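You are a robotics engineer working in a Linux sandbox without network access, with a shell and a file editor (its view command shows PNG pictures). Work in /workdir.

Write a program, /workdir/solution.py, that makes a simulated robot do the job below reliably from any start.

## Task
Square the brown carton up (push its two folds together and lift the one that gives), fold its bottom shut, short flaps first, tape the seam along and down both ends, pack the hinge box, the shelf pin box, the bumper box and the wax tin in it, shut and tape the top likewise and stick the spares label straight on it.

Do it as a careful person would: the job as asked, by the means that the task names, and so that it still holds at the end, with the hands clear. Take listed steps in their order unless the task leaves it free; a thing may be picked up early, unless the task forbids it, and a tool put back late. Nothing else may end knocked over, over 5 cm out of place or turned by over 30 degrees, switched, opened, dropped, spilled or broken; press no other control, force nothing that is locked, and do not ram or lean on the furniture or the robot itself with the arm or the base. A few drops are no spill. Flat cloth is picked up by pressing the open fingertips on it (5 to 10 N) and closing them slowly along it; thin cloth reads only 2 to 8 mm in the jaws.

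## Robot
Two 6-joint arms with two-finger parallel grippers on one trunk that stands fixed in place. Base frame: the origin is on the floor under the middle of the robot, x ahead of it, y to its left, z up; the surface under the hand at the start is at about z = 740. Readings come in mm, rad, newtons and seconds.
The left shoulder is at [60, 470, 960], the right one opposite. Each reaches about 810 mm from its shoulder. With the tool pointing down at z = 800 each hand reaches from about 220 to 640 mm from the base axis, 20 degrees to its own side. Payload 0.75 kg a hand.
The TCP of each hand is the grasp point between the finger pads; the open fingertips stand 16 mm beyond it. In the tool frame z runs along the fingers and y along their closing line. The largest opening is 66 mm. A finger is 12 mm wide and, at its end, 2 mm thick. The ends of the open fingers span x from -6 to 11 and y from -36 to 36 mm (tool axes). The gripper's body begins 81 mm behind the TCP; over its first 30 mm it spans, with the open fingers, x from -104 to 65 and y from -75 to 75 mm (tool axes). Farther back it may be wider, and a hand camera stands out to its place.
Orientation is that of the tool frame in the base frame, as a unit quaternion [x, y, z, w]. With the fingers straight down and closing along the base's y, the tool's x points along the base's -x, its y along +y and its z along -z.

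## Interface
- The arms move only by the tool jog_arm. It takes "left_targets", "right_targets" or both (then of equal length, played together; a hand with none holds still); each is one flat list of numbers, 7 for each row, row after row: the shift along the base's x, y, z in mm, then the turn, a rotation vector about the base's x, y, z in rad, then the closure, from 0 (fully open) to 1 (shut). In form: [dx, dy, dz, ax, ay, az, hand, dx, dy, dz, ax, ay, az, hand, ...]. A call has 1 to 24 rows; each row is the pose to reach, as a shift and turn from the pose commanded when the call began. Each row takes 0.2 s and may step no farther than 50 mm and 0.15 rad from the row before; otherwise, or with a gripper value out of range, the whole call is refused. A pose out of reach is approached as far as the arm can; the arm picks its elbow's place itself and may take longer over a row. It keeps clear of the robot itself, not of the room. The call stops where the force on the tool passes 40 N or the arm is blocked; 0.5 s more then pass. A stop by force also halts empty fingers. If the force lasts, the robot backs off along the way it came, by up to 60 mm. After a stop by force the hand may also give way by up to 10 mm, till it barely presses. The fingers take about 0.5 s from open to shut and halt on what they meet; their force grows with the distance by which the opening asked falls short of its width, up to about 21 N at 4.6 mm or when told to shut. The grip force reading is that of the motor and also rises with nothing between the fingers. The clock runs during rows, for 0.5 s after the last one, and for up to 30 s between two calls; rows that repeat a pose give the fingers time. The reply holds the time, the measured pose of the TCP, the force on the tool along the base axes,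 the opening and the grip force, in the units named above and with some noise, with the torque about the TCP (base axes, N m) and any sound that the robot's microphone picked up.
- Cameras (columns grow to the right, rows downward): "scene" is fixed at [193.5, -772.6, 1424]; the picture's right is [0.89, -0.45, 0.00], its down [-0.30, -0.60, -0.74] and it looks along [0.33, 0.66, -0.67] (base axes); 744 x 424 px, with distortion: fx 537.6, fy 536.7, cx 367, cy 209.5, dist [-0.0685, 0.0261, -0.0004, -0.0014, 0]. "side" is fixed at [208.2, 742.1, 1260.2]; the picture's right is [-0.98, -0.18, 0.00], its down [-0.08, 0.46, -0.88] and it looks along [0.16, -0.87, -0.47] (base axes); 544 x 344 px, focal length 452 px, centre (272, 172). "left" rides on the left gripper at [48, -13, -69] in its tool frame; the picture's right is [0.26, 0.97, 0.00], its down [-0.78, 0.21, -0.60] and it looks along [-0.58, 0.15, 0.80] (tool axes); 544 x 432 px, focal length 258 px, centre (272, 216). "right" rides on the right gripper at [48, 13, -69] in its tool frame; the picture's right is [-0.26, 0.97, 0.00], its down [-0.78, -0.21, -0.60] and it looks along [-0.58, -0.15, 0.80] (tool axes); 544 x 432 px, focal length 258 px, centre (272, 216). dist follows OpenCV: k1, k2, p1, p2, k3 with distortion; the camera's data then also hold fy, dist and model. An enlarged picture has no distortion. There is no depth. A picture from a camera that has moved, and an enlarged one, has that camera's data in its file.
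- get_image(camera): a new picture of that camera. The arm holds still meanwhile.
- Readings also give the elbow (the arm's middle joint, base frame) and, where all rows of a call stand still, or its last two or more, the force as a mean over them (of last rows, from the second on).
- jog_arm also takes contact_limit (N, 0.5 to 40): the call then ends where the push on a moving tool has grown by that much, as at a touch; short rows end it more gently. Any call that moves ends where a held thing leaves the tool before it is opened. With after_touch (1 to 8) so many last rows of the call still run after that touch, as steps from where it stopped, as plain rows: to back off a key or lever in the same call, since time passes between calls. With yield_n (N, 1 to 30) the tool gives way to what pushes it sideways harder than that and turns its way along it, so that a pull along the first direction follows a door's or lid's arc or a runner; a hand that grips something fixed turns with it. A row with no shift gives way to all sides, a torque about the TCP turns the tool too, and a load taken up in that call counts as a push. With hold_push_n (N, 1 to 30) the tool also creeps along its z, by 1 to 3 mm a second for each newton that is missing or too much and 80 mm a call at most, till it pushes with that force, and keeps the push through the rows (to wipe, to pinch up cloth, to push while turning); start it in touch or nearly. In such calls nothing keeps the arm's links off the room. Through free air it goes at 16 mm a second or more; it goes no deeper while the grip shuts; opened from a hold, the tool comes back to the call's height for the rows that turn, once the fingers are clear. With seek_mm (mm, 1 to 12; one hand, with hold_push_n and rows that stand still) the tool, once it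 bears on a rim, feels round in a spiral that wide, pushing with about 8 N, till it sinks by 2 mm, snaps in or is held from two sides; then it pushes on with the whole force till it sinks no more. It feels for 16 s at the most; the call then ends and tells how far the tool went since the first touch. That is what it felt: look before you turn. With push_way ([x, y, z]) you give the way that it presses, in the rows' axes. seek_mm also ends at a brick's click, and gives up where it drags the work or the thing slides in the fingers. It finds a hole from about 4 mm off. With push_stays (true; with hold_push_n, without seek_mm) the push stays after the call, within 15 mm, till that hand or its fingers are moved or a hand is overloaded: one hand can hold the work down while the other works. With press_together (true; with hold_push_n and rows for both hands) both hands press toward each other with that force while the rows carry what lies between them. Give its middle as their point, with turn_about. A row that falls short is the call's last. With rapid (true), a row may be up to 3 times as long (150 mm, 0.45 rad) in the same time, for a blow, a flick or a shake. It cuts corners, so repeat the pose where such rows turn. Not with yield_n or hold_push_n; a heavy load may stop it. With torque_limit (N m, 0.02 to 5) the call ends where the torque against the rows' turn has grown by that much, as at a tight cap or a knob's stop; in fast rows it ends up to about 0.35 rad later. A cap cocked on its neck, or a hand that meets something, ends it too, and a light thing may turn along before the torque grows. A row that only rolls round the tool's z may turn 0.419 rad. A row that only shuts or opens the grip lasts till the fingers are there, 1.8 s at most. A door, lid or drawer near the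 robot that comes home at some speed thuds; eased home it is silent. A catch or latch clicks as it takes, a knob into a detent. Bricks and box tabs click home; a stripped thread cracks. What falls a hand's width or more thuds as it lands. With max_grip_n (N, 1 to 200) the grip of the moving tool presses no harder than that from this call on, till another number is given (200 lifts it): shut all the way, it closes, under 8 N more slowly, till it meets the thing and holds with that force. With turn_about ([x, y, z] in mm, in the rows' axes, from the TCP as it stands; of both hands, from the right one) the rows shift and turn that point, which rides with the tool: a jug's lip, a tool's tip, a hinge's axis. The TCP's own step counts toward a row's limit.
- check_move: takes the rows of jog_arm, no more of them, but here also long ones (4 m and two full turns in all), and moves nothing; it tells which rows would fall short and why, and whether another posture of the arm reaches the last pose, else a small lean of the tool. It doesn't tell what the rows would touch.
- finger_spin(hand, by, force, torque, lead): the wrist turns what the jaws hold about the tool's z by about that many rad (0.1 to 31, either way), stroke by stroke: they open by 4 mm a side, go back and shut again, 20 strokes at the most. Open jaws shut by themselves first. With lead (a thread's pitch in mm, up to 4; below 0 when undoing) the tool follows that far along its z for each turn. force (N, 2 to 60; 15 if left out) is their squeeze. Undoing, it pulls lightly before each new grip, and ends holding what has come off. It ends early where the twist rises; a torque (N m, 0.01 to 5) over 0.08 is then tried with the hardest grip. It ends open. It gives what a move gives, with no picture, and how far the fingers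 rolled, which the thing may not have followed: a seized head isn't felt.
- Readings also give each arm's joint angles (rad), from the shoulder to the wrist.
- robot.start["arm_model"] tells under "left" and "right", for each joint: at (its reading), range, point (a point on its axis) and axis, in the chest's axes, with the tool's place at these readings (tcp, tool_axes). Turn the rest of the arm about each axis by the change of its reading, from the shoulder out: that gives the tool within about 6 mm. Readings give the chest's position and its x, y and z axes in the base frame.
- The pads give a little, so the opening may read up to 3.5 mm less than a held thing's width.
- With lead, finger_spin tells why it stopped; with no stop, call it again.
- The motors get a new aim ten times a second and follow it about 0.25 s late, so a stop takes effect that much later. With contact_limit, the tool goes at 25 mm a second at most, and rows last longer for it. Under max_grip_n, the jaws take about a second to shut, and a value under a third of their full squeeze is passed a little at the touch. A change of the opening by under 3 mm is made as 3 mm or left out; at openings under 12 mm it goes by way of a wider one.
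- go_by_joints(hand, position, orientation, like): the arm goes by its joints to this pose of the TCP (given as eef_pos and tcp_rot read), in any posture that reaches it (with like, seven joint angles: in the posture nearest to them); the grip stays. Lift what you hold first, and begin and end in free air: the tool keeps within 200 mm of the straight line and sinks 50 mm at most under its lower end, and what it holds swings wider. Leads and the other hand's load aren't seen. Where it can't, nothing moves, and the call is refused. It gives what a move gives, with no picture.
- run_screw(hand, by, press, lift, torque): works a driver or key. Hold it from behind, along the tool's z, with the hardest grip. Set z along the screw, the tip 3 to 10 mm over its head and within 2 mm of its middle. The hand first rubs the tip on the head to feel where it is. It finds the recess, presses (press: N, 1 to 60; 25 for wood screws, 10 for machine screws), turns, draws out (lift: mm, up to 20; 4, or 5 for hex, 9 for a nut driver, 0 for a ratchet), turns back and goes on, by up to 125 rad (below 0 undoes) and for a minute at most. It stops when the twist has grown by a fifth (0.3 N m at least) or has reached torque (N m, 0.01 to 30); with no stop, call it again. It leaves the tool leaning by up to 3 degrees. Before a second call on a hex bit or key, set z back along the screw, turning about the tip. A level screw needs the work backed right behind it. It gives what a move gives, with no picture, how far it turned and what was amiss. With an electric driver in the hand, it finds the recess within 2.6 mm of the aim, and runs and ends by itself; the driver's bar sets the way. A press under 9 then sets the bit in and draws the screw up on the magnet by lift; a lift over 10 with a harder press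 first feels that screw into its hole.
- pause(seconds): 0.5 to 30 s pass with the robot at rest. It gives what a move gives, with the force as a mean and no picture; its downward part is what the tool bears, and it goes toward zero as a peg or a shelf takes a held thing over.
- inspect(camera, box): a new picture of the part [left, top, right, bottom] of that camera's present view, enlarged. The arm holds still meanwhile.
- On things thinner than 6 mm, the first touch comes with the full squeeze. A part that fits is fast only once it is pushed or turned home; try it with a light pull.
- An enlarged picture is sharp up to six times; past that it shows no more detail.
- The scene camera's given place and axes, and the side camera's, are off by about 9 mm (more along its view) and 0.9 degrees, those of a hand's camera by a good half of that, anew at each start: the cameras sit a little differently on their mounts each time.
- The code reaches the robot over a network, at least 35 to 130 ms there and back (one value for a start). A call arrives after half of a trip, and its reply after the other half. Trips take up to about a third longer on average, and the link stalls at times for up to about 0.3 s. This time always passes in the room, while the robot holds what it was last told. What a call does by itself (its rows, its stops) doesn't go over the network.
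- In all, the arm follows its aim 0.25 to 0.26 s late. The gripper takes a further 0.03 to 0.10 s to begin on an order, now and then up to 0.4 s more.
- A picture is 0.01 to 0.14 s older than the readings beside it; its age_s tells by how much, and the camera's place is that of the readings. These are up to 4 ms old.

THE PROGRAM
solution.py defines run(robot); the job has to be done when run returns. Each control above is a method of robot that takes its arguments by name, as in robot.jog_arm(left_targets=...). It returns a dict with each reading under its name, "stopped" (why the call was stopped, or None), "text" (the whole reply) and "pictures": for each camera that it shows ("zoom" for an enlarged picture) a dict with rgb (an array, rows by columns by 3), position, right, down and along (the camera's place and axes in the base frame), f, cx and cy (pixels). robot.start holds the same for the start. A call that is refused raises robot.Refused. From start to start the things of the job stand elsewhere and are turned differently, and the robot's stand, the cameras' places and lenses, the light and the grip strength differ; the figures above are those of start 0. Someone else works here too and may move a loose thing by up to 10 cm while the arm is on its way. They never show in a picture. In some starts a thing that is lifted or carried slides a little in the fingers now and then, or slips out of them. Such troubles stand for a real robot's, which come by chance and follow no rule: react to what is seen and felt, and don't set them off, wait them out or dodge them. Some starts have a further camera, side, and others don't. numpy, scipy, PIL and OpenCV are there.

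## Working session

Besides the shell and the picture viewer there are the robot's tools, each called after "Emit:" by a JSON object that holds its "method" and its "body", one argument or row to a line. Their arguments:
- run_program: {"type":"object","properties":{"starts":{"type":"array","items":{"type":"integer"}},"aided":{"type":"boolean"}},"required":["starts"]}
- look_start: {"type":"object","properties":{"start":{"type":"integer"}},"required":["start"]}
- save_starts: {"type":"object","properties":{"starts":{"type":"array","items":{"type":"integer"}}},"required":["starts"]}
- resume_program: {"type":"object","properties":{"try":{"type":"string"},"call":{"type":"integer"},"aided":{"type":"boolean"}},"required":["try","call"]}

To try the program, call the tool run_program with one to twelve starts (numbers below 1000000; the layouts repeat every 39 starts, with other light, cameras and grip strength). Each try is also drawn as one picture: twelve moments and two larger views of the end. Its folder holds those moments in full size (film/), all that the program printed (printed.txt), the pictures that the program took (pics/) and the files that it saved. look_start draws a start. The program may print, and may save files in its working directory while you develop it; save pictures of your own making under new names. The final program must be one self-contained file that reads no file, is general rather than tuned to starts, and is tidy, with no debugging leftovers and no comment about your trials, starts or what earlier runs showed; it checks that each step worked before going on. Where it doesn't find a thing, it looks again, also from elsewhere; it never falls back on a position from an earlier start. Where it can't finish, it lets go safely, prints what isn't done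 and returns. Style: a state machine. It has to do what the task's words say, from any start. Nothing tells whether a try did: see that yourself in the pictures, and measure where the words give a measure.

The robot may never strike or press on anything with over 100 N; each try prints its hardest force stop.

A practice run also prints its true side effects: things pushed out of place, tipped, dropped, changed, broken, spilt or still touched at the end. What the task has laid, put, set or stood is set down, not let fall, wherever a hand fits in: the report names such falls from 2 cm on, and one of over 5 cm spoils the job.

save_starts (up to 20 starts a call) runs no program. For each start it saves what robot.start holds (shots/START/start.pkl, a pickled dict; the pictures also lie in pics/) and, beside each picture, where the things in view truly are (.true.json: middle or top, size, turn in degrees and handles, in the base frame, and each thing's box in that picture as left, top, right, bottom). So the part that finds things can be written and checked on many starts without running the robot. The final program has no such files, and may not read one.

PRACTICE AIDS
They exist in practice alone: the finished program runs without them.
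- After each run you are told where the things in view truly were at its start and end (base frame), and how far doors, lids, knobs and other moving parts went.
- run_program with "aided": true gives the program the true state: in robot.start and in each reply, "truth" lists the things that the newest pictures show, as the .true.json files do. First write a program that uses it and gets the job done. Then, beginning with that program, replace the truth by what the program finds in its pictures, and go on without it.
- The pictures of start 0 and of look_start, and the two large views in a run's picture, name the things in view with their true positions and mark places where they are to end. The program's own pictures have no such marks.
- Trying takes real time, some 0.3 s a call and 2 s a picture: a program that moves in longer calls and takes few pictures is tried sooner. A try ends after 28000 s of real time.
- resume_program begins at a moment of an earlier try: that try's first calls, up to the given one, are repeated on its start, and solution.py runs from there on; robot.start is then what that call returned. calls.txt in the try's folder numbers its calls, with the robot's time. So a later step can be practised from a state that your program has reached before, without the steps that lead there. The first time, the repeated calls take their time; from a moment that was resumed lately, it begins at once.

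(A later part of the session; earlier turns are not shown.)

```bash
cd /workdir && cat src/a_core.py; cat dev.py; cat e.py
```

```text
import itertools
from collections import Counter, namedtuple

import cv2
import numpy as np
from scipy.spatial.transform import Rotation

LEFT, RIGHT = "left", "right"
HANDS = (LEFT, RIGHT)
SIDE = {LEFT: 1, RIGHT: -1}
TABLE = 740.0


class Failure(Exception):
    """A step did not work."""


# ------------------------------------------------------------------ geometry

def vec(*values):
    return np.array(values, float)


EX, EY, EZ = np.eye(3)
ZERO = np.zeros(3)
DOWN = np.diag([-1.0, 1.0, -1.0])


def unit(v):
    return np.asarray(v, float) / np.linalg.norm(v)


def turn(rotvec):
    return cv2.Rodrigues(np.asarray(rotvec, float))[0]


def turn_of(matrix):
    return Rotation.from_matrix(matrix).as_rotvec()


def rx(degrees):
    return turn(EX * np.radians(degrees))


def ry(degrees):
    return turn(EY * np.radians(degrees))


def rz(degrees):
    return turn(EZ * np.radians(degrees))


def frame(z, y):
    """Axes with this z and a y as near as can be to the given one."""
    z = unit(z)
    y = unit(y - z * np.dot(y, z))
    return np.column_stack([np.cross(y, z), y, z])


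def heading(v):
    return np.degrees(np.arctan2(v[1], v[0]))


def wrap(angle, period=2 * np.pi):
    return (angle + period / 2) % period - period / 2


def blend(a, b, k):
    """The pose at the share k of the way from pose a to pose b."""
    return a[0] + k * (b[0] - a[0]), turn(k * turn_of(b[1] @ a[1].T)) @ a[1]


def apart(a, b):
    """Distance and angle between two poses."""
    return np.linalg.norm(a[0] - b[0]), np.arccos(np.clip((np.trace(a[1].T @ b[1]) - 1) / 2, -1, 1))


def dense(way):
    """A way of poses with more poses in between."""
    poses = way[:1]
    for a, b in zip(way, way[1:]):
        distance, angle = apart(a, b)
        poses += [blend(a, b, k) for k in np.linspace(0, 1, 2 + int(max(distance / 35, angle / 0.25)))[1:]]
    return poses


def shifted(pose, shift):
    return pose[0] + shift, pose[1]


def lean(back, degrees):
    """Tool axes that lean from upright toward a level direction, with the camera underneath."""
    return frame(-EZ - np.tan(np.radians(degrees)) * back, np.cross(back, EZ))


def tip_at(point, R, x=10.0, y=0.0):
    """The pose with these axes that brings a point of the fingertips' plane to a place."""
    return point - R @ vec(x, y, 16), R


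def eye(target, distance, azimuth, tilt, roll=0):
    """The pose from which a hand's camera sees a target from this side, past the fingertips."""
    sight = lean(rz(azimuth) @ EX, tilt) @ rz(roll)
    R = sight @ ry(22)
    return target - distance * sight[:, 2] - R @ vec(48, 0, -69), R


def held(pose, hold):
    """Where the hand is if a thing has this pose; hold is the hand's pose in the thing's frame."""
    return pose[0] + pose[1] @ hold[0], pose[1] @ hold[1]


def closure(opening):
    return float(np.clip(1 - opening / 66, 0, 1))


def inverse(pose):
    return -pose[1].T @ pose[0], pose[1].T


# ---------------------------------------------------------------------- arms

class Arm:
    """Kinematics, calibration and servo model of one arm.

    Joint vectors are motor readings. The robot's rows refer to the nominal
    chain; `pose` and `solve` refer to the calibrated one."""

    UPPER, FORE, HAND = np.hypot(60, 300), 300.0, 199.7
    LIMITS = np.array([[-3.05, -1.81, 0.55, -3.05, -1.83, -3.05], [3.05, 1.22, 3.0, 3.05, 2.19, 3.05]])
    STIFFNESS = vec(65, 400, 400, 70, 120, 50)
    SAG = vec(0, 0.0023, 0.0023, 0.013, 0.009, 0.006)
    STICTION = vec(0.004, 0.009, 0.007, 0.004, 0.002, 0.004)
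    TOOL = np.array([[0.0, 0, 1], [0, 1, 0], [-1, 0, 0]])

    def __init__(self, hand):
        self.hand = hand
        self.sense = -SIDE[hand]
        self.shoulder = vec(60, 470 * SIDE[hand], 960)
        self.errors = np.zeros(18)  # joint offsets, base shift and tilt, camera shift and tilt
        self.q = self.command = self.goal = None
        self.slip = np.zeros(6)
        self.grip = 0.0
        self.load = ZERO
        self.carried = np.zeros((0, 3))  # points on what the hand holds
        self.table_tone = None

    @property
    def aim(self):
        return self.pose(self.goal)

    def chain(self, q):
        """Nominal TCP, tool axes, and each joint's point and axis."""
        s = self.sense
        points, axes, at, R = [], [], self.shoulder, np.eye(3)
        links = ((s * EZ, q[0], ZERO), (EY, q[1], vec(60, 0, 300)), (EY, q[2] - np.pi / 2, self.FORE * EX),
                 (s * EX, q[3], ZERO), (EY, q[4], ZERO), (s * EX, q[5], self.HAND * EX))
        for axis, angle, link in links:
            points.append(at)
            axes.append(R @ axis)
            R = R @ turn(axis * angle)
            at = at + R @ link
        return at, R @ self.TOOL, np.array(points), np.array(axes)

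    def pose(self, q=None, errors=None):
        e = self.errors if errors is None else errors
        p, R = self.chain((self.q if q is None else q) + e[:6])[:2]
        tilt = turn(e[9:12])
        return self.shoulder + e[6:9] + tilt @ (p - self.shoulder), tilt @ R

    def solutions(self, p, R):
        """The two wrist postures for a pose; none if it is out of reach."""
        tilt = turn(self.errors[9:12])
        R = tilt.T @ R
        w = tilt.T @ (p - self.shoulder - self.errors[6:9]) - R[:, 2] * self.HAND
        cos_elbow = (w @ w - self.UPPER ** 2 - self.FORE ** 2) / (2 * self.UPPER * self.FORE)
        if abs(cos_elbow) > 1:
            return []
        elbow, bend, waist = np.arccos(cos_elbow), np.arctan2(60, 300), np.arctan2(w[1], w[0])
        lift = (np.arctan2(np.hypot(w[0], w[1]), w[2]) - bend
                - np.arctan2(self.FORE * np.sin(elbow), self.UPPER + self.FORE * np.cos(elbow)))
        M = (turn(EZ * waist) @ turn(EY * (lift + elbow + bend - np.pi / 2))).T @ R @ self.TOOL.T
        s = self.sense
        return [wrap(vec(s * waist, lift, elbow + bend, s * np.arctan2(k * M[1, 0], -k * M[2, 0]),
                         k * np.arccos(np.clip(M[0, 0], -1, 1)), s * np.arctan2(k * M[0, 1], k * M[0, 2]))
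                     - self.errors[:6]) for k in (1, -1)]

    def track(self, poses, q):
        """Joint angles along poses, going on from q without a jump; None if out of reach."""
        out = []
        for p, R in poses:
            options = [q + wrap(s - q) for s in self.solutions(p, R)]
            if not options:
                return None
            q = min(options, key=lambda s: np.abs(s - q).sum())
            out.append(q)
        return np.array(out)

    def margin(self, Q):
        """How far a joint track stays from the joint limits and from the straight wrist."""
        if Q is None:
            return -9.0
        Q = np.atleast_2d(Q)
        return min((Q - self.LIMITS[0]).min(), (self.LIMITS[1] - Q).min(), np.abs(Q[:, 4]).min() - 0.1)

    def between(self, postures):
        """A joint track through postures, in steps that fit into a row each."""
        track = [postures[0]]
        for a, b in zip(postures, postures[1:]):
            poses = [self.chain(q)[:2] for q in np.linspace(a, b, 7)]
            rows = max(6 * max(d / 42, angle / 0.135) for d, angle in map(apart, poses, poses[1:]))
            track += list(np.linspace(a, b, int(max(rows, np.abs(b - a).max() / 0.2)) + 2)[1:])
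        return np.array(track)

    def lead(self, q, force=ZERO):
        """How far the command must run ahead of q against gravity and friction, and to exert a force."""
        p, R, points, axes = self.chain(q)
        elbow, wrist = points[2], points[3]
        masses = ((0.8, (self.shoulder + elbow) / 2, 2), (0.9, (elbow + wrist) / 2, 3), (0.3, wrist, 3),
                  (0.75, p + R @ vec(-15, 0, -110), 6))
        weight = sum(9.81e-3 * m * np.cross(axes, c - points)[:, 2] * (np.arange(6) < n) for m, c, n in masses)
        push = np.cross(axes, p - points) @ (force + self.load) / 1000
        return self.SAG * weight + self.STICTION * self.slip + push / self.STIFFNESS


class Rig:
    """The robot in the calibrated frame."""

    def __init__(self, robot):
        self.robot = robot
        self.arms = {h: Arm(h) for h in HANDS}
        self.reply = None
        self.read(robot.start)
        for arm in self.arms.values():
            self.rebase(arm)

    def read(self, reply):
        if "left_joint angles" not in reply:
            return reply
        self.reply = reply
        for h, arm in self.arms.items():
            arm.q = np.delete(np.array(reply[h + "_joint angles"], float), 2)
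        return reply

    @staticmethod
    def rebase(arm):
        """The hand is free: what it was told follows from where it is."""
        arm.command = arm.q + arm.lead(arm.q)
        arm.goal = arm.q

    def pose(self, hand):
        return self.arms[hand].pose()

    def force(self, hand):
        return np.array(self.reply[hand + "_wrist_force"], float)

    def opening(self, hand):
        return self.reply[hand + "_opening"]

    def play(self, commands, **options):
        """Send joint commands, equally many for each hand; returns why the robot stopped, if it did."""
        poses = {h: [self.arms[h].chain(q)[:2] for q in [self.arms[h].command, *Q]] for h, Q in commands.items()}
        limit = 2.9 if options.get("rapid") else 0.97
        rows = {h: [] for h in commands}
        for i in range(len(next(iter(commands.values())))):
            gaps = [apart(P[i], P[i + 1]) for P in poses.values()]
            n = max(1, int(np.ceil(max(max(d / 50, a / 0.15) for d, a in gaps) / limit)))
            for h, P in poses.items():
                rows[h] += [blend(P[i], P[i + 1], k / n) for k in range(1, n + 1)]
        origin = {h: P[0] for h, P in poses.items()}
        for first in range(0, len(next(iter(rows.values()))), 24):
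            targets = {}
            for h, P in rows.items():
                p0, R0 = origin[h]
                part = P[first:first + 24]
                targets[h + "_targets"] = [float(x) for p, R in part
                                           for x in (*(p - p0), *turn_of(R @ R0.T), self.arms[h].grip)]
                origin[h] = part[-1]
            stopped = self.read(self.robot.jog_arm(**targets, **options))["stopped"]
            if stopped:
                for h in commands:
                    self.arms[h].command = self.arms[h].goal = self.arms[h].q
                return stopped
        for h, Q in commands.items():
            self.arms[h].command = Q[-1]
        return None

    def follow(self, tracks, forces=None, free=True, rest=1, **options):
        """Run joint tracks. forces: what each hand is to exert, one vector or one for each point of its track."""
        commands = {}
        for h, Q in tracks.items():
            arm = self.arms[h]
            F = np.broadcast_to((forces or {}).get(h, ZERO), (len(Q), 3))
            last, out = arm.goal if forces and h in forces else arm.q, []
            for q, f in zip(Q, F):
                arm.slip, last = np.clip(arm.slip + (q - last) / 0.002, -1, 1), q
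                out.append(q + arm.lead(q, f))
            commands[h] = out + out[-1:] * rest
        stopped = self.play(commands, **options)
        for h, Q in tracks.items():
            if not stopped:
                if free and not forces:
                    self.rebase(self.arms[h])
                self.arms[h].goal = Q[-1]
        return stopped

    def move(self, ways, step=35.0, forces=None, **options):
        """Move in straight lines through waypoints (pose lists of equal length), the hands in step.

        forces: for each hand one vector, or one for the start and one for each waypoint."""
        ways = {h: [self.arms[h].aim, *way] for h, way in ways.items()}
        shares = []
        for i in range(len(next(iter(ways.values()))) - 1):
            gaps = [apart(way[i], way[i + 1]) for way in ways.values()]
            n = max(1, int(np.ceil(max(max(d / step, a / min(0.13, step / 150)) for d, a in gaps))))
            shares += [(i, k / n) for k in range(1, n + 1)]
        tracks, pushes = {}, {}
        for h, way in ways.items():
            arm = self.arms[h]
            tracks[h] = arm.track([blend(way[i], way[i + 1], k) for i, k in shares], arm.q)
            if tracks[h] is None or (tracks[h] < arm.LIMITS[0] - 0.02).any() or (tracks[h] > arm.LIMITS[1] + 0.02).any():
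                raise Failure(f"the {h} arm cannot reach {np.round(way[-1][0])}")
            if forces and h in forces:
                F = np.broadcast_to(forces[h], (len(way), 3))
                pushes[h] = np.array([F[i] + k * (F[i + 1] - F[i]) for i, k in shares])
        return self.follow(tracks, pushes, **options)

    def place(self, goals, within=2.0, tries=2, **options):
        """Bring free hands to poses and correct what is left."""
        for _ in range(tries + 1):
            stopped = self.move({h: [goal] for h, goal in goals.items()}, **options)
            gaps = {h: apart(self.pose(h), goal) for h, goal in goals.items()}
            goals = {h: goal for h, goal in goals.items() if gaps[h][0] > within or gaps[h][1] > within / 100}
            if stopped or not goals:
                return stopped
        return None

    def sweep(self, routes):
        """Go by the joints through postures, which is for free air only; a straight wrist is passed in one quick row."""
        for _ in range(3):
            for h, arm in ((h, self.arms[h]) for h in routes):
                route = [arm.q, *routes[h]]
                while flips := [i for i in range(1, len(route)) if route[i - 1][4] * route[i][4] < 0]:
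                    before, after = route[flips[0] - 1:flips[0] + 1]
                    near = before + (after - before) * before[4] / (before[4] - after[4])
                    near[4] = 0.21 * np.sign(before[4])
                    self.interpolate({h: [*route[1:flips[0]], near]})
                    self.follow({h: [arm.q - 2 * near[4] * np.eye(6)[4]]}, rapid=True)
                    route = [after, *route[flips[0]:]]
                routes[h] = route[1:]
            self.interpolate(routes)
            routes = {h: route[-1:] for h, route in routes.items() if np.abs(self.arms[h].q - route[-1]).max() > 0.25}
            if not routes:
                return
        raise Failure("an arm did not get to its posture")

    def interpolate(self, routes):
        tracks = {h: self.arms[h].between([self.arms[h].q, *route])[1:] for h, route in routes.items()}
        rows = max(map(len, tracks.values()))
        if self.follow({h: Q[np.minimum(np.arange(rows), len(Q) - 1)] for h, Q in tracks.items()}):
            raise Failure("an arm was stopped on its way")

    def grip(self, closures, **options):
        for h, closure in closures.items():
            self.arms[h].grip = closure
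        return self.play({h: [self.arms[h].command] * 2 for h in closures}, **options)


import pickle,time,os
np.set_printoptions(precision=1,suppress=True,linewidth=220)
class Counted:
    def __init__(s,robot,n): s.r,s.n,s.start,s.Refused,s.truth,s.fresh,s.clock=robot,n,robot.start,robot.Refused,{},set(),0
    def __getattr__(s,k):
        f=getattr(s.r,k)
        def g(**a):
            r=f(**a); s.n+=1; s.clock=r.get('clock',s.clock)
            if r.get('truth'): s.fresh={t['name'] for t in r['truth']}; s.truth.update({t['name']:t for t in r['truth']})
            if r.get('stopped'): print('  #%d STOP'%s.n,r['stopped'][:130])
            for l in r.get('text','').split('\n'):
                if l.startswith('heard'): print('  #%d'%s.n,l[:90])
            return r
        return g
def part(b,n): return b.robot.truth.get('brown carton '+n)
def cstate(b):
    o=[]
    for n,t in sorted(b.robot.truth.items()):
        if n not in b.robot.fresh: continue
        if n=='brown carton' and t['tilt']%90>2 and t['tilt']%90<88: o.append('tilt%.0f'%t['tilt'])
        elif n.startswith('brown carton') and 'now' in t and (n.endswith('left wall') or abs(t['now'])>2.5 and 'flap' in n): o.append(''.join(w[0] if w!='bottom' else 'B' for w in n.split()[2:])+f"={t['now']:.0f}")
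    try:
        l,r=vec(*part(b,'left wall')['centre']),vec(*part(b,'right wall')['centre'])
        if l[1]<r[1]: l,r=r,l
        o.insert(0,'c%s y%.1f'%(((l+r)/2).round().astype(int).tolist(),heading(l-r)-90))
    except TypeError: pass
    return ' '.join(o)
def pr(b,tag='',hs=HANDS,extra=''):
    print('  #%d'%b.robot.n,tag,*['%s%s F%s'%(h[0],(b.pose(h)[0]).round().astype(int).tolist(),b.force(h).round().astype(int).tolist()) for h in hs],cstate(b),extra)
TRUE={'tape gun':'red tape gun'}
def compare(b,thing):
    t=b.robot.truth.get(TRUE.get(thing.name,thing.name))
    if thing.name=='flat carton' and 'brown carton' in b.robot.truth:
        t=dict(b.robot.truth['brown carton']); a=np.radians(t['yaw']); t['centre']=vec(*t['centre'])+85*vec(np.cos(a),np.sin(a),0)
    if t is None or thing.place is None: return '%s %s'%(thing.name,thing.place)
    return '%s %s err %s %.0f'%(thing.name.split()[0],thing.place.round().astype(int).tolist(),(thing.place[:2]-t['centre'][:2]).round(1),0 if len(thing.yaws)==1 else wrap(thing.place[2]-t['yaw'],90))
def unfold(b,views):
    "the right wall, top and left wall of a shut carton, rectified from each view"
    c=b.carton
    if c.lying or c.long.min()<75: return
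    S=np.arange(-230,230.); X=np.arange(-95,95.); p,R=c.pose()
    g=np.dstack(np.broadcast_arrays(X[:,None],np.clip(S,-123.8,123.8)[None],52.5-np.maximum(abs(S)-123.8,0)[None]))
    print('   taped',''.join('.#'[int(k)] for k in c.taped(views)))
    im=np.vstack([v.from_above(v.rgb,p+g@R.T) for v in views]); im[:5,10::20]=255
    cv2.imwrite('top_%d.png'%b.robot.n,im[...,::-1]); pickle.dump((views,c),open('top_%d.pkl'%b.robot.n,'wb'))
class Dev(Job):
    VERBOSE=()
    def see_carton(s,*a,**k):
        try: v=super().see_carton(*a,**k); s.last=v; unfold(s,v); return v
        finally:
            c=s.carton; print('  #%d seen'%s.robot.n,c.place,'sh %.0f'%c.shear,c.short.round(),c.long.round(),'| true',cstate(s))
    def confirm(s,thing,view):
        r=super().confirm(thing,view); print('  #%d confirm'%s.robot.n,r,compare(s,thing)); return r
    def check_gun(s):
        v=s.view; s.view=lambda h:(s.kept.append(v(h)) or s.kept[-1]); s.kept=[]
        try: super().check_gun()
        finally:
            del s.view; t=s.robot.truth.get('red tape gun')
            if t and s.kept:
                p,R=held(s.pose(RIGHT),inverse(s.gun.hand())); print('  #%d hold'%s.robot.n,s.gun.hold,'centre err',p+R@vec(0,0,29)-t['centre'],'tilt %.0f/%.0f yaw %.0f/%.0f'%(np.degrees(np.arccos(R[2,2])),t['tilt'],heading(R[:,0]),t['yaw']))
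                pickle.dump((s.kept[-1],t,s.gun.hold),open('gun_%d.pkl'%s.robot.n,'wb'))
            s.kept=[]
    def move(s,ways,*a,**k):
        r=super().move(ways,*a,**k)
        if s.now in s.VERBOSE: pr(s,'',list(ways))
        return r
class Any(pickle.Unpickler):
    def find_class(s,m,n): return globals()[n] if m in('<run_path>','solution') else super().find_class(m,n)
def register():
    import sys,types
    sys.modules.setdefault(__name__,types.ModuleType(__name__)).__dict__.update(globals())
def defaults(b):
    register()
    f=Job(type('R',(),{'start':b.reply})())
    for k,v in f.__dict__.items(): b.__dict__.setdefault(k,v)
    for n in ('carton','gun','feeder'):
        for k,v in getattr(f,n).__dict__.items(): getattr(b,n).__dict__.setdefault(k,v)
def start(robot,ck=None):
    if ck:
        import glob
        n,state,d=Any(open(glob.glob('/workdir/runs/%s*/ck_%s.pkl'%ck)[0],'rb')).load()
        b=Dev.__new__(Dev); b.__dict__.update(d); b.robot=Counted(robot,n); b.read(robot.start); defaults(b)
        if robot.start.get('truth'): b.robot.truth={t['name']:t for t in robot.start['truth']}
        return b,getattr(b,state)
    register(); b=Dev(Counted(robot,0)); return b,b.calibrate
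def save(b,state):
    d={k:v for k,v in b.__dict__.items() if k not in('robot','last')}; d['reply']={k:v for k,v in d['reply'].items() if k!='pictures'}
    pickle.dump((b.robot.n,state.__name__,d),open('ck_%d.pkl'%b.robot.n,'wb'))
def drive(b,state,stop=()):
    while state:
        b.now=state.__name__
        if b.now not in('calibrate','survey'): save(b,state)
        print('== #%d t=%.0f cpu %.0f %s'%(b.robot.n,b.robot.clock,time.process_time(),b.now))
        if b.now in stop: break
        if b.now=='lay_out': print('  ',' | '.join(compare(b,t) for t in b.things if t is not b.carton),'front',b.table.front)
        state=state()
        if b.now=='lay_out': print('   station',b.station,'bench',b.bench)
def surveyed(robot):
    "skip the calibration on a start that has one on file"
    import glob
    for f in glob.glob('/workdir/v/sv*.pkl'):
        n,state,d=Any(open(f,'rb')).load()
        if np.abs(vec(*d['reply']['left_joint angles'])-robot.start['left_joint angles']).max()<.01 and np.abs(vec(*d['reply']['right_joint angles'])-robot.start['right_joint angles']).max()<.01:
            b=Dev.__new__(Dev); b.__dict__.update(d); b.robot=Counted(robot,0); b.read(robot.start); b.now=''; defaults(b)
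            for a in b.arms.values(): b.rebase(a)
            b.park(*HANDS); return b,b.lay_out
def run(robot):
    b,s=start(robot,('089_start0',111)); drive(b,s)
```

```bash
cd /workdir && cat src/c_world.py
```

```text
# --------------------------------------------------------------------- world

class Box(namedtuple("Box", "centre axes half")):
    SIGNS = corners((-1, 1), (-1, 1), (-1, 1))

    @classmethod
    def spanning(cls, *spans):
        low, high = np.array(spans, float).T
        return cls((low + high) / 2, np.eye(3), (high - low) / 2)

    def moved(self, p, R):
        return Box(p + R @ self.centre, R @ self.axes, self.half)

    def points(self, pitch=None):
        """The corners, or points all over the faces."""
        signs = self.SIGNS
        if pitch:
            signs = corners(*[np.linspace(-1, 1, 2 + int(2 * h / pitch)) for h in self.half])
            signs = signs[np.abs(signs).max(1) == 1]
        return self.centre + (signs * self.half) @ self.axes.T


def distances(points, boxes):
    """How far each point is from the nearest box, up to 80 mm; below zero inside one."""
    nearest = np.full(points.shape[:-1], 80.0)
    cloud = points.reshape(-1, 3)
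    low, high = cloud.min(0) - 80, cloud.max(0) + 80
    for box in boxes:
        extent = np.abs(box.axes) @ box.half
        if (box.centre + extent < low).any() or (box.centre - extent > high).any():
            continue
        out = np.abs((points - box.centre) @ box.axes) - box.half
        nearest = np.minimum(nearest, np.linalg.norm(np.maximum(out, 0), axis=-1) + np.minimum(out.max(-1), 0))
    return nearest


TRUNK = Box.spanning((-200, 184), (-560, 560), (0, 833))
TOP = Box.spanning((100, 1000), (-1200, 600), (0, TABLE))
HAND_BODY = np.vstack([Box.spanning(*spans).points(22) for spans in (
    ((-35, 35), (-75, 75), (-97, -72)), ((38, 64), (-34, 34), (-94, -68)),
    ((-115, -40), (-21, 21), (-132, -88)), ((-38, 38), (-38, 38), (-180, -97)))])


def finger_points(opening):
    """Points on the fingers, in the tool frame."""
    return np.array([(x, side * (opening / 2 + y), z) for side in (1, -1) for z in np.linspace(16, -60, 7)
                     for x in (-3 - 0.36 * (16 - z), 10 + 0.16 * (16 - z)) for y in (0, 3 + 0.36 * (16 - z))])


class Table:
    """The outline of the table top."""

    def __init__(self, views):
        grid = level_grid(np.arange(188, 900, 4.0), np.arange(-900, 620, 4.0), TABLE)
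        votes = sum(view.from_above(np.maximum(view.evidence(("table",)), 0), grid) for view in views)
        mask = cv2.morphologyEx((votes > 0.9).astype(np.uint8), cv2.MORPH_OPEN, np.ones((5, 5)))
        _, labels, stats, _ = cv2.connectedComponentsWithStats(mask)
        cells = grid[(mask > 0) & (stats[labels, cv2.CC_STAT_AREA] > 400)]
        if len(cells) < 3000:
            raise Failure("the table was not found")
        self.outline = cv2.convexHull(cells[:, :2].astype(np.float32))[:, 0].astype(float)
        self.top = np.insert(self.outline, 2, TABLE, axis=1)
        self.front = np.arange(188, 400.0)[np.argmax(self.inside(corners(np.arange(188, 400), (-150,))) > 0)]

    def inside(self, points):
        """How far points lie inside the outline."""
        sides = np.roll(self.outline, -1, 0) - self.outline
        normals = sides[:, ::-1] * (-1, 1) / np.linalg.norm(sides, axis=1, keepdims=True)
        return (points[..., :2] @ normals.T - (self.outline * normals).sum(1)).min(-1)


class Thing:
    """A rigid thing that stands on the table: what shows of it in which colours, and the room it takes."""

    def __init__(self, name, solids, colours, bulk, yaws, area):
        self.name, self.solids, self.colours, self.bulk, self.yaws = name, solids, colours, bulk, yaws
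        self.area = np.array(area, float).T
        self.place, self.foot = None, TABLE

    def pose(self, place=None):
        x, y, yaw = self.place if place is None else place
        return vec(x, y, self.foot), rz(yaw)

    def boxes(self, place=None):
        return [box.moved(*self.pose(place)) for box in self.bulk]

    def shape(self, x, y, yaw):
        return placed(self.solids, x, y, yaw, self.foot)

    def refit(self, views, starts=None):
        """Take the place over that these views show near the known one, if they show the thing well."""
        place, quality = fit(views, self.shape, self.colours, starts or [self.place], (5, 5, 6 * (len(self.yaws) > 1)))
        if quality > 0.45:
            self.place = place
        return quality > 0.45

    def search(self, views, table, near=None):
        """Find the thing anywhere in its part of the table, or so near to where it was."""
        low, high = (self.place[:2] - near, self.place[:2] + near) if near else self.area

        def region(points):
            return (table.inside(points) > 0) & ((points >= low) & (points <= high)).all(-1)

        self.foot = TABLE
        return self.refit(views, likely_places(views, self.solids, self.colours, self.yaws, region))


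class Good(Thing):
    """One of the things to pack; its long side is its x."""

    def __init__(self, name, colour, length, width, height, is_round=False):
        self.size, self.is_round = vec(length, width, height), is_round
        box = Box(EZ * height / 2, np.eye(3), self.size / 2 - vec(2, 2, 0) * is_round)
        solid = drum(0, 0, width / 2, (0, height)) if is_round else box.points()
        super().__init__(name, [solid], ((colour,), ("white",)), [box], [0] if is_round else range(0, 180, 15),
                         ((180, 720), (-330, 600)))


class Feeder(Thing):
    """The block from which the label stands out toward the robot."""

    def __init__(self):
        super().__init__("label feeder", [corners((-59, 59), (-60, 60), (0, 73))], (("dark",), ("white",)),
                         [Box.spanning((-59, 59), (-60, 60), (0, 75))], range(-45, 46, 15), ((440, 760), (-160, 320)))


class Flat(Thing):
    """The carton before it is squared up; its two folds lie at the ends of its y."""

    def __init__(self):
        wedge = np.vstack([corners((-135, 135), (204,), (0, 7)), corners((-135, 135), (35, -204), (3, 13.5))])
        super().__init__("flat carton", [wedge], (("card",), ("dark",)), [Box.spanning((-137, 137), (-206, 206), (0, 14))],
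                         range(-54, 55, 6), ((260, 660), (-520, 60)))


class Gun(Thing):
    """The tape gun. It lies on its side, with its x from the handle to the roller."""

    HANDLE = corners((-149, -23.5), (-28.5, -7.5), (14, 44))
    ROLL = (37.5, 9)
    GRIP, ROLLER, NOSE = vec(-52, -18, 26), vec(141.5, -50.5, 29), vec(153.5, -50.5, 0)
    HOLD = vec(-58, -18, 17, 49)

    def __init__(self):
        bulk = [Box.spanning((-153, -20), (-30, -7), (0, 46)), Box.spanning((-30, 154), (-63, -10), (0, 58)),
                *(Box(vec(*self.ROLL, 29), rz(a), vec(54, 22, 29)) for a in range(0, 180, 45))]
        super().__init__("tape gun", [self.HANDLE, drum(*self.ROLL, 36.5, (54,))], (("red",), ()), bulk,
                         range(-40, 61, 10), ((260, 660), (-780, -280)))
        self.home = None
        self.hold = None  # while it is held: where the jaws are on it, and how far it has swung down in them

    def hand(self, hold=None):
        """The pose of the holding hand in the gun's frame."""
        *point, swing = self.hold if hold is None else hold
        return vec(*point), ry(-swing) @ rz(180) @ DOWN

    def refit_hold(self, view):
        """Take over how the gun sits in the jaws from the holding hand's view; False if it is not there."""
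        handle, both = view.evidence(("red",), ("dark",)), view.evidence(("red", "tape"), ("dark", "card"))
        roll = drum(*self.ROLL, 54, (5, 53))

        def shape(hold):
            p, R = held(view.arm.pose(view.q), inverse(self.hand(hold)))
            return [p + points @ R.T for points in (self.HANDLE, roll)]

        def score(hold):
            return view.total(shape(hold)[:1], handle) + view.total(shape(hold), both)

        starts = [(*self.hold[:3], swing) for swing in (self.hold[3], 20, 40, 60)]
        hold = climb(score, max(starts, key=score), (4, 1, 4, 4), 6)[0]
        if view.total(shape(hold)[:1], handle) < 0.6 * view.total(shape(hold)[:1], np.abs(handle)) + 500:
            return False
        self.hold = hold
        return True


class Carton:
    """The carton as four walls and eight flaps.

    Its frame lies in the middle of the walls, y along the long ones and z toward the end that is worked on.
    Lying, that end faces the robot. Flap angles run from 0, in line with the wall, to 90, shut."""

    HALF = vec(87, 122, 50.5)  # to the middle of the board
    BOARD, FLAP, SHORT_HINGE = 3.5, 85.0, 46.0
    COLOURS = (("card",), ("dark", "tape"))
    PIECES = ([(-124, z) for z in (-50, -30, -10)] + [(y, 0) for y in range(-110, 111, 20)]
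              + [(124, z) for z in (-10, -30, -50)])

    def __init__(self):
        self.place = None
        self.lying, self.floored = True, False  # floored: the other end is shut
        self.shear = 90.0  # the angle between the walls
        self.short, self.long = np.zeros(2), np.zeros(2)  # left and right; far and near

    def pose(self, place=None, shear=None):
        x, y, yaw = self.place if place is None else place
        if self.lying:
            return vec(x, y, TABLE + 2 + 87 * np.sin(np.radians(shear or self.shear))), rz(yaw) @ ry(-90)
        return vec(x, y, TABLE + (52.5 if self.floored else 136)), rz(yaw)

    def point(self, x, y, z):
        p, R = self.pose()
        return p + R @ vec(x, y, z)

    def boxes(self, place=None, shear=None, long=None):
        across = rz((shear or self.shear) - 90)[:, 0]
        upper = [*(self.long if long is None else long), *self.short]
        walls = [(s * 87 * across, s * EY, 122, 50.5) for s in (1, -1)]
        walls += [(s * 122 * EY, -s * across, 87, self.SHORT_HINGE) for s in (1, -1)]
        boxes = []
        for (middle, along, reach, hinge), angle in zip(walls, np.radians(upper)):
            out = np.cross(along, EZ)
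            boxes.append(Box(middle, np.column_stack([along, EZ, out]), vec(reach + 1, 50.5, 1.75)))
            for end, bend in ((1, angle), (-1, np.pi / 2 * self.floored)):
                way = end * np.cos(bend) * EZ - np.sin(bend) * out
                boxes.append(Box(middle + end * hinge * EZ + way * self.FLAP / 2,
                                 np.column_stack([along, way, np.cross(along, way)]), vec(reach - 2, self.FLAP / 2, 1.75)))
        pose = self.pose(place, shear)
        return [box.moved(*pose) for box in boxes]

    def taped(self, views):
        """For each piece of the tape's way, from the right wall over the seam to the left wall: whether tape shows there."""
        axes, marks = self.pose()[1], []
        for y, z in self.PIECES:
            normal, along = (np.sign(y) * axes[:, 1], EZ) if z else (EZ, axes[:, 1])
            patch = self.point(0, y, 52.5 + z) + corners((-9, 9), (-3, 3)) @ [axes[:, 0], along]
            facing = [view for view in views if unit(view.at - patch[0]) @ normal > 0.3]
            marks.append(sum(view.total([patch], view.evidence(("tape",))) for view in facing) > 0)
        return np.array(marks)

    def refit(self, views, table, starts=None):
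        """Take over what these views show near the known state, if they show the carton well."""
        def shape(x, y, yaw, shear, *long):
            return [box.points() for box in self.boxes((x, y, yaw), shear, np.minimum(long, 90))]

        starts = [(*start, self.shear, *self.long) for start in starts or [self.place]]
        steps = (8, 8, 4, 4 * (not self.floored), *[8 * (not self.lying)] * 2)
        values, quality = fit(views, shape, self.COLOURS, starts, steps, backdrop=table.top)
        if quality > 0.6:
            self.place, self.shear, self.long = values[:3], values[3], np.minimum(values[4:], 90)
        return quality > 0.6


def level(arms, points, things):
    """Turn and shift both calibrations so that points seen on the tops of things get their known heights."""
    middle, rows, misses = vec(420, -100, TABLE), [], []
    for thing in things:
        p, R = thing.pose()
        local, solid = (points - p) @ R, thing.solids[0]
        top = np.interp(local[:, 1], (35, 204), (13.5, 7)) if isinstance(thing, Flat) else solid[:, 2].max()
        miss = top - local[:, 2]
        on = (np.abs(local[:, :2]) < solid[:, :2].max(0) - 6).all(1) & (np.abs(miss) < 8)
        for side in (local[:, 1] > 0, local[:, 1] <= 0):
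            if (on & side).sum() >= 10:
                x, y = points[on & side, :2].mean(0) - middle[:2]
                rows.append((1, y, -x))
                misses.append(np.median(miss[on & side]))
    priors = np.diag([1 / 4, 1 / 0.006, 1 / 0.006])
    lift, *tilt = np.linalg.lstsq(np.vstack([*rows, priors]), [*misses, 0, 0, 0], rcond=None)[0]
    for arm in arms:
        arm.errors[6:9] += lift * EZ + np.cross([*tilt, 0], arm.shoulder - middle)
        arm.errors[9:11] += tilt
```

```bash
cd /workdir && for r in 089 090 091; do echo "--- $r"; grep -n "" runs/${r}_start0/printed.txt | cut -c1-200 | head -60; done; ls runs/092_start0/pics | head -40; ls runs/067_start0/ runs/067_start0/pics
```

```text
--- 089
1:== #89 t=0 cpu 0 fold_long
2:  #91  l[272, -140, 1009] F[0, -1, 3] r[493, -159, 1006] F[11, 4, 1] c[380, -151, 876] y0.2 lBf=93 lw=89 rBf=93 
3:  #92  l[271, -139, 1008] F[2, -8, -1] r[492, -159, 1012] F[2, 0, -1] c[380, -151, 876] y0.2 lBf=93 lw=89 rBf=93 
4:  #93  l[270, -140, 1011] F[2, -8, -1] c[380, -151, 876] y0.2 lBf=93 lw=89 rBf=93 
5:  #94  l[322, -145, 1001] F[-10, 6, 2] r[432, -162, 997] F[12, 0, 2] c[376, -156, 876] y1.7 bBf=42 fBf=34 lBf=93 lw=92 rBf=93 
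6:  #95  l[354, -142, 952] F[-1, -1, 6] r[410, -158, 950] F[1, -1, 7] c[376, -157, 876] y1.4 bBf=87 fBf=84 lBf=93 lw=92 rBf=93 
7:  #96  l[352, -99, 947] F[2, -4, 3] r[409, -187, 946] F[5, 2, 3] c[376, -157, 876] y1.4 bBf=90 fBf=90 lBf=93 lw=92 rBf=93 
8:  #97  l[379, -90, 953] F[-5, 4, 5] c[379, -157, 876] y1.4 bBf=90 btf=3 fBf=83 lBf=93 lw=92 rBf=93 
9:  #98  l[380, -84, 946] F[3, -4, 7] c[378, -157, 876] y1.4 bBf=90 btf=3 fBf=90 lBf=93 lw=92 rBf=93 
10:  #99  r[414, -288, 1057] F[0, 1, -5] c[378, -157, 876] y1.4 bBf=90 btf=3 fBf=90 lBf=93 lw=92 rBf=93 
11:== #99 t=197 cpu 0 fetch_gun
12:  #101 seen [ 381.5 -155.5    2.5] sh 94 [90. 90.] [90. 90.] | true c[378, -157, 876] y1.4 bBf=90 btf=3 fBf=90 lBf=93 lw=92 rBf=93
13:  #104 confirm True tape [479, -525, 11] err [5.4 4. ] 1
14:== #111 t=219 cpu 1 lay_tape
15:  #112 hold [-57.1 -17.7  13.9  51. ] centre err [9.2 4.4 3.4] tilt 52/50 yaw 11/11
16:  #115  l[370, -94, 946] F[-3, 4, 11] c[378, -157, 876] y1.4 bBf=90 fBf=90 lBf=93 lw=92 rBf=93 
17:  #116 hold [-57.9 -17.1  12.6  49.2] centre err [3.8 0.7 2.8] tilt 88/88 yaw 96/96
18:  #117  r[415, -532, 887] F[-2, 2, -1] c[378, -157, 876] y1.4 bBf=90 fBf=90 lBf=93 lw=92 rBf=93 
19:  #118  r[413, -505, 882] F[2, -3, -9] c[378, -157, 876] y1.4 bBf=90 fBf=90 lBf=93 lw=92 rBf=93 
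20:  #119  r[412, -491, 891] F[3, -8, -10] c[378, -156, 876] y1.6 bBf=90 fBf=90 lBf=93 lw=92 rBf=93 
21:  #120 heard: rip
22:  #120  r[412, -486, 892] F[4, -7, -10] c[377, -150, 876] y1.9 bBf=90 fBf=90 lBf=93 lw=92 rBf=93 
23:  #121 heard: rip
24:  #121  r[412, -485, 928] F[4, -7, -9] c[377, -150, 876] y1.9 bBf=90 fBf=90 lBf=93 lw=92 rBf=93 
25:  #122  r[406, -351, 1140] F[-4, -2, -7] c[377, -150, 876] y1.9 bBf=90 fBf=90 lBf=93 lw=92 rBf=93 
26:  #123 hold [-54.9 -18.1  10.1  51.2] centre err [1.8 2.3 5. ] tilt 92/89 yaw 86/98
27:  #124 heard: rip
28:  #124  r[412, -347, 1126] F[-1, -4, 1] c[377, -150, 876] y1.9 bBf=90 fBf=90 lBf=93 lw=92 rBf=93 
29:  #125 heard: rip, rip
30:  #125  r[411, -219, 1128] F[0, -9, 3] c[374, -150, 876] y2.1 bBf=90 fBf=90 lBf=93 lw=92 rBf=93 
31:  #126 heard: snap
32:  #126  r[414, -436, 1211] F[4, 0, 0] c[374, -150, 876] y2.1 bBf=90 fBf=90 lBf=93 lw=92 rBf=93 
33:== #126 t=253 cpu 2 return_gun
34:  #127 hold [-56.4 -18.3  11.1  49.2] centre err [5.5 1.6 3.5] tilt 88/85 yaw 99/112
35:  #129 hold [-56.4 -17.4  13.1  50.2] centre err [9.8 3.8 4.8] tilt 51/49 yaw 11/11
36:  #130  r[433, -552, 764] F[-4, 2, 21] c[374, -150, 876] y2.1 bBf=90 fBf=90 lBf=93 lw=92 rBf=93 
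37:  #131  r[433, -552, 764] F[-3, 2, 22] c[374, -150, 876] y2.1 bBf=90 fBf=90 lBf=93 lw=92 rBf=93 
38:  #133  r[430, -554, 906] F[1, 0, -4] c[374, -150, 876] y2.1 bBf=90 fBf=90 lBf=93 lw=92 rBf=93 
39:  #134 confirm True tape [479, -522, 12] err [5.4 4.5] 1
40:  #135  l[376, -28, 1037] F[6, -6, 0] c[374, -150, 876] y2.1 bBf=90 fBf=90 lBf=93 lw=92 rBf=93 
41:== #135 t=271 cpu 2 assess
42:  #139 seen [ 377.5 -147.5    3.2] sh 92 [90. 90.] [90. 88.] | true c[374, -150, 876] y2.1 bBf=90 fBf=90 lBf=93 lw=92 rBf=93
--- 090
1:  #112 hold [-57.  -17.6  13.   52. ] centre err [9.2 4.4 3.2] tilt 53/50 yaw 11/11
2:Traceback (most recent call last):
3:  File "<frozen runpy>", line 203, in _run_module_as_main
4:  File "<frozen runpy>", line 88, in _run_code
7:  File "solution.py", line 1779, in run
8:    b.check_gun()
9:    ~~~~~~~~~~~^^
10:  File "solution.py", line 1729, in check_gun
11:    pickle.dump((s.kept[-1],t,s.gun.hold),open('gun_%d.pkl'%s.robot.n,'wb'))
12:    ~~~~~~~~~~~^^^^^^^^^^^^^^^^^^^^^^^^^^^^^^^^^^^^^^^^^^^^^^^^^^^^^^^^^^^^^
13:_pickle.PicklingError: Can't pickle <class '<run_path>.View'>: import of module '<run_path>' failed
--- 091
1:  #112 hold [-57.  -17.6  13.   52. ] centre err [9.2 4.4 3.2] tilt 53/50 yaw 11/11
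2:  #116 hold [-57.  -18.   12.5  50. ] centre err [4.4 0.1 3. ] tilt 88/88 yaw 97/98
3:  #118 hold [-56.8 -18.   12.1  51.2] centre err [3.6 2.  3.1] tilt 91/89 yaw 89/97
4:  #118 over roller [   2.5 -113.1   26.1] [-4. -2. -9.] err [3.6 2.  3.1] 21.9 [371. -95. 946.] [ 1. -0. 12.] bBf=90 fBf=90 lBf=93 lw=
5:  #119 heard: rip
6:  #119 16 roller [   1.1 -106.1   16.1] [-2. -2. -6.] err [3.7 1.8 3.6] 21.9 [370. -96. 946.] [ 1. -2. 12.] bBf=90 fBf=90 lBf=93 lw=
7:  #120 -86 roller [ -0.6 -80.   15.9] [-4. -3. -4.] err [3.4 2.5 3.5] 21.9 [370. -95. 945.] [ 1. -1. 12.] bBf=90 fBf=90 lBf=93 lw=
8:  #121 -66 roller [ -1.6 -59.2  15.7] [-3. -4. -7.] err [3.  2.3 3.3] 21.9 [370. -95. 945.] [ 2. -2. 12.] bBf=90 fBf=90 lBf=93 lw=
9:  #122 -46 roller [ -3.  -40.5  16.5] [-3. -4. -6.] err [2.5 2.4 3.4] 21.9 [370. -95. 945.] [ 0. -2. 12.] bBf=90 fBf=90 lBf=93 lw=
10:  #123 -26 roller [ -3.5 -19.6  16.2] [-3. -4. -6.] err [2.9 1.9 3.9] 21.9 [370. -95. 945.] [ 1. -1. 12.] bBf=90 fBf=90 lBf=93 lw=
11:  #124 heard: snap
12:  #124 -6 roller [-3.7  0.4 16.1] [-4. -4. -6.] err [1.8 3.1 3.9] 21.9 [370. -95. 945.] [ 0. -1. 11.] bBf=90 fBf=90 lBf=93 lw=
13:  #125 14 roller [-2.9 20.3 16.1] [-3. -5. -6.] err [2.6 2.2 3.1] 21.9 [370. -95. 945.] [ 2. -1. 12.] bBf=90 fBf=90 lBf=93 lw=
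14:  #126 34 roller [-3.3 39.9 15.9] [-2. -4. -6.] err [2.2 2.6 3.8] 21.9 [370. -95. 945.] [ 1. -1. 11.] bBf=90 fBf=90 lBf=93 lw=
15:  #128 hold [-57.8 -18.   12.1  50.8] centre err [4.3 2.3 3.4] tilt 90/88 yaw 93/99
16:  #130 hold [-56.9 -17.8  12.4  50.5] centre err [9.9 3.6 4.3] tilt 52/50 yaw 11/11
17:  #135 confirm True tape [481, -524, 12] err [5.6 3.6] 1
18:  #136 heard: rip
19:  #140 seen [ 380.  -152.5    2.5] sh 92 [90. 90.] [90. 56.] | true c[376, -155, 876] y1.6 bBf=54 fBf=54 lBf=93 lw=92 rBf=93
142_right.json
142_right.png
147_right.json
147_right.png
160_right.json
160_right.png
189_right.json
189_right.png
191_right.json
191_right.png
197_right.json
197_right.png
201_left.json
201_left.png
202_right.json
202_right.png
214_right.json
214_right.png
218_right.json
218_right.png
223_right.json
223_right.png
227_right.json
227_right.png
241_right.json
241_right.png
267_right.json
267_right.png
270_right.json
270_right.png
275_right.json
275_right.png
279_left.json
279_left.png
280_right.json
280_right.png
293_right.json
293_right.png
297_right.json
297_right.png
runs/067_start0/:
calls.txt
film
film.png
log.pkl
pics
printed.txt
solution.py

runs/067_start0/pics:
186_scene.json
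186_scene.png
```

```bash
cd /workdir && ls runs/092_start0/film runs/089_start0/film runs/089_start0/pics; cat mont.py | head -30; cat lr.sh; cat mk.sh
```

```text
runs/089_start0/film:
00_152s.png
01_162s.png
02_175s.png
03_185s.png
04_195s.png
05_207s.png
06_219s.png
07_230s.png
08_245s.png
09_258s.png
10_276s.png
11_279s.png

runs/089_start0/pics:
114_right.json
114_right.png
128_right.json
128_right.png
132_right.json
132_right.png
141_right.json
141_right.png
145_right.json
145_right.png
153_right.json
153_right.png
158_right.json
158_right.png
161_right.json
161_right.png
166_right.json
166_right.png
171_left.json
171_left.png
172_right.json
172_right.png

runs/092_start0/film:
00_215s.png
01_240s.png
02_267s.png
03_302s.png
04_340s.png
05_378s.png
06_449s.png
07_499s.png
08_556s.png
09_618s.png
10_686s.png
11_743s.png
import sys
from PIL import Image, ImageDraw
def mont(files,out,cols,scale=1.0,labels=None):
    ims=[Image.open(f).convert('RGB') for f in files]
    ims=[i.resize((int(i.width*scale),int(i.height*scale)),Image.LANCZOS) for i in ims]
    w=max(i.width for i in ims);h=max(i.height for i in ims)
    rows=(len(ims)+cols-1)//cols
    M=Image.new('RGB',(w*cols,h*rows))
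    d=ImageDraw.Draw(M)
    for k,i in enumerate(ims):
        M.paste(i,((k%cols)*w,(k//cols)*h))
        t=labels[k] if labels else files[k][-28:]
        d.rectangle([(k%cols)*w,(k//cols)*h,(k%cols)*w+7*len(t),(k//cols)*h+12],fill=(0,0,0))
        d.text(((k%cols)*w+2,(k//cols)*h),t,fill=(255,255,0))
    M.save(out)
if __name__=='__main__':
    mont(sys.argv[4:],sys.argv[1],int(sys.argv[2]),float(sys.argv[3]))
#!/bin/bash
# montage of the pictures of the last run: lr.sh cols scale [glob]
d=$(ls -d runs/* | sort -V | tail -1)
python3 mont.py v/a.png ${1:-3} ${2:-1} $(ls $d/pics/${3:-*}.png | grep -v '/000_')
echo $d
#!/bin/bash
cat src/*.py dev.py e.py > solution.py; date +%T
```

```bash
cd /workdir && cat src/d_worker.py src/z_job.py
```

```text
# ------------------------------------------------------- moving among things

class Worker(Rig):
    """The robot with what it knows of the things around it."""

    PARK = vec(0, -0.1, 1.5, 0, 1.75, 0)

    def __init__(self, robot):
        super().__init__(robot)
        self.things = []

    def obstacles(self, *without):
        return [TRUNK, *(box for thing in self.things if thing.place is not None and thing not in without
                         for box in thing.boxes())]

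    def other_arm(self, hand):
        arm = self.arms[LEFT if hand == RIGHT else RIGHT]
        return [Box.spanning((-115, 65), (-75, 75), (-240, -60)).moved(*arm.pose()),
                Box.spanning((-25, 20), (-50, 50), (-60, 16)).moved(*arm.pose())]

    def clearance(self, hand, Q, boxes, grip=None):
        """For each posture: how far the hand, its load and the forearm stay from boxes, and the hand's body from the table."""
        arm = self.arms[hand]
        local = np.vstack([arm.carried, finger_points(66 * (1 - (arm.grip if grip is None else grip))), HAND_BODY])
        hands, forearms = [], []
        for q in Q:
            p, R = arm.pose(q)
            hands.append(p + local @ R.T)
            forearms.append(np.linspace(*arm.chain(q + arm.errors[:6])[2][2:4], 7))
        hands = np.array(hands)
        return np.min([distances(hands, boxes).min(1), distances(np.array(forearms), boxes).min(1) - 45,
                       hands[:, -len(HAND_BODY):, 2].min(1) - TABLE], axis=0)

    def rate(self, hand, way, boxes=(), grip=None, start=None):
        """The best joint track along a way, and a mark: 1 is comfortable, 0 is the limit of what can be done."""
        arm, poses = self.arms[hand], dense(way)
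        best = -9.0, None
        for q in arm.solutions(*poses[0]) if start is None else [start]:
            Q = arm.track(poses, q)
            mark = min(arm.margin(Q) / 0.15, 1)
            if mark > 0 and boxes:
                mark = min(mark, self.clearance(hand, Q, boxes, grip).min() / 10)
            mark -= 0.01 * np.abs(q - arm.q).sum()
            if mark > best[0]:
                best = mark, Q
        return best

    def choose(self, options, ways_of, boxes=(), grip=None):
        """The first option that is comfortable for all hands that it gives a way, else the best; and the postures to begin in."""
        best = -0.1, None, None
        for option in options:
            mark, postures = 1, {}
            for h, way in ways_of(option).items():
                own, Q = self.rate(h, way, boxes, grip)
                mark = min(mark, own)
                if mark <= best[0]:
                    break
                postures[h] = Q[0]
            else:
                best = mark, option, postures
            if mark > 0.85:
                break
        if best[2] is None:
            raise Failure("the hands find no way to do this step")
        return best[1:]

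    def raised(self, hand, q, height):
        """A posture above this one, drawn toward the shoulder as far as the reach demands."""
        arm = self.arms[hand]
        p, R = arm.pose(q)
        for back in (0, 40, 80, 120):
            Q = arm.track(dense([(p, R), (p + height * EZ + back * unit((arm.shoulder - p) * (1, 1, 0)), R)]), q)
            if arm.margin(Q) > 0:
                return Q[-1]
        return q

    def route(self, hand, goal):
        """Postures that lead to a goal clear of everything."""
        arm, boxes = self.arms[hand], [TOP, *self.obstacles(), *self.other_arm(hand)]
        wanted = min(22, self.clearance(hand, [arm.q, goal], boxes).min() - 2)
        best = -np.inf, None
        for up, down, via in ((0, 0, 0), (0, 80, 0), (80, 0, 0), (80, 80, 0), (0, 160, 0), (160, 0, 0), (160, 160, 0),
                              (0, 0, 1), (100, 100, 1), (240, 240, 0), (200, 200, 1)):
            route = [*[self.raised(hand, arm.q, up)] * (up > 0), *[self.PARK] * via,
                     *[self.raised(hand, goal, down)] * (down > 0), goal]
            room = self.clearance(hand, arm.between([arm.q, *route]), boxes).min()
            if room >= wanted:
                return route
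            best = max(best, (room, route), key=lambda item: item[0])
        if best[0] < min(0, wanted - 5):
            raise Failure(f"the {hand} arm finds no free way")
        return best[1]

    def travel(self, goals, grip=None):
        """Bring the arms into postures through free air."""
        for h in goals:
            if grip is not None:
                self.arms[h].grip = grip
        if goals:
            self.sweep({h: self.route(h, q) for h, q in goals.items()})

    def view(self, hand):
        return View(self.arms[hand], self.robot.get_image(camera=hand)["pictures"][hand], self.opening(hand))

    def look(self, target, distance, sights):
        """Pictures of a target; each hand takes the first of its sights (azimuth, tilt) that it can."""
        goals = {}
        for h, options in sights.items():
            options = itertools.product(options, (distance, 0.85 * distance, 1.15 * distance), (0, 180, 90, -90))
            goals |= self.choose(options, lambda o: {h: [eye(target, o[1], *o[0], o[2])]},
                                 [TOP, *self.obstacles(), *self.other_arm(h)], 0)[1]
        self.travel(goals, 0)
        return [self.view(h) for h in sights]

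    def park(self, *hands):
        self.travel({h: self.PARK for h in hands if np.abs(self.arms[h].q - self.PARK).max() > 0.1})

    def heard(self, sound):
        return sum(line.count(sound) for line in self.reply["text"].splitlines() if line.startswith("heard"))

    def wait(self, seconds):
        self.read(self.robot.pause(seconds=seconds))


class Job(Taping):
    def assess(self):
        """Look at the carton and go on with the step that it needs."""
        carton = self.carton
        if self.flat.place is not None:
            return self.clear
        views = self.see_carton()
        if carton.lying:
            return self.stand if carton.floored or carton.shear > 79 else self.square
        if carton.long.min() < 80:
            return self.fold_short if carton.short.min() < 85 else self.fold_long
```

```bash
cd /workdir && python3 mont.py v/a.png 2 1 runs/089_start0/film/07_230s.png runs/089_start0/film/08_245s.png runs/089_start0/pics/145_right.png runs/089_start0/pics/153_right.png && python3 -c "
from PIL import Image; print(Image.open('/workdir/runs/089_start0/film/07_230s.png').size)"
```

```text
(640, 400)
```

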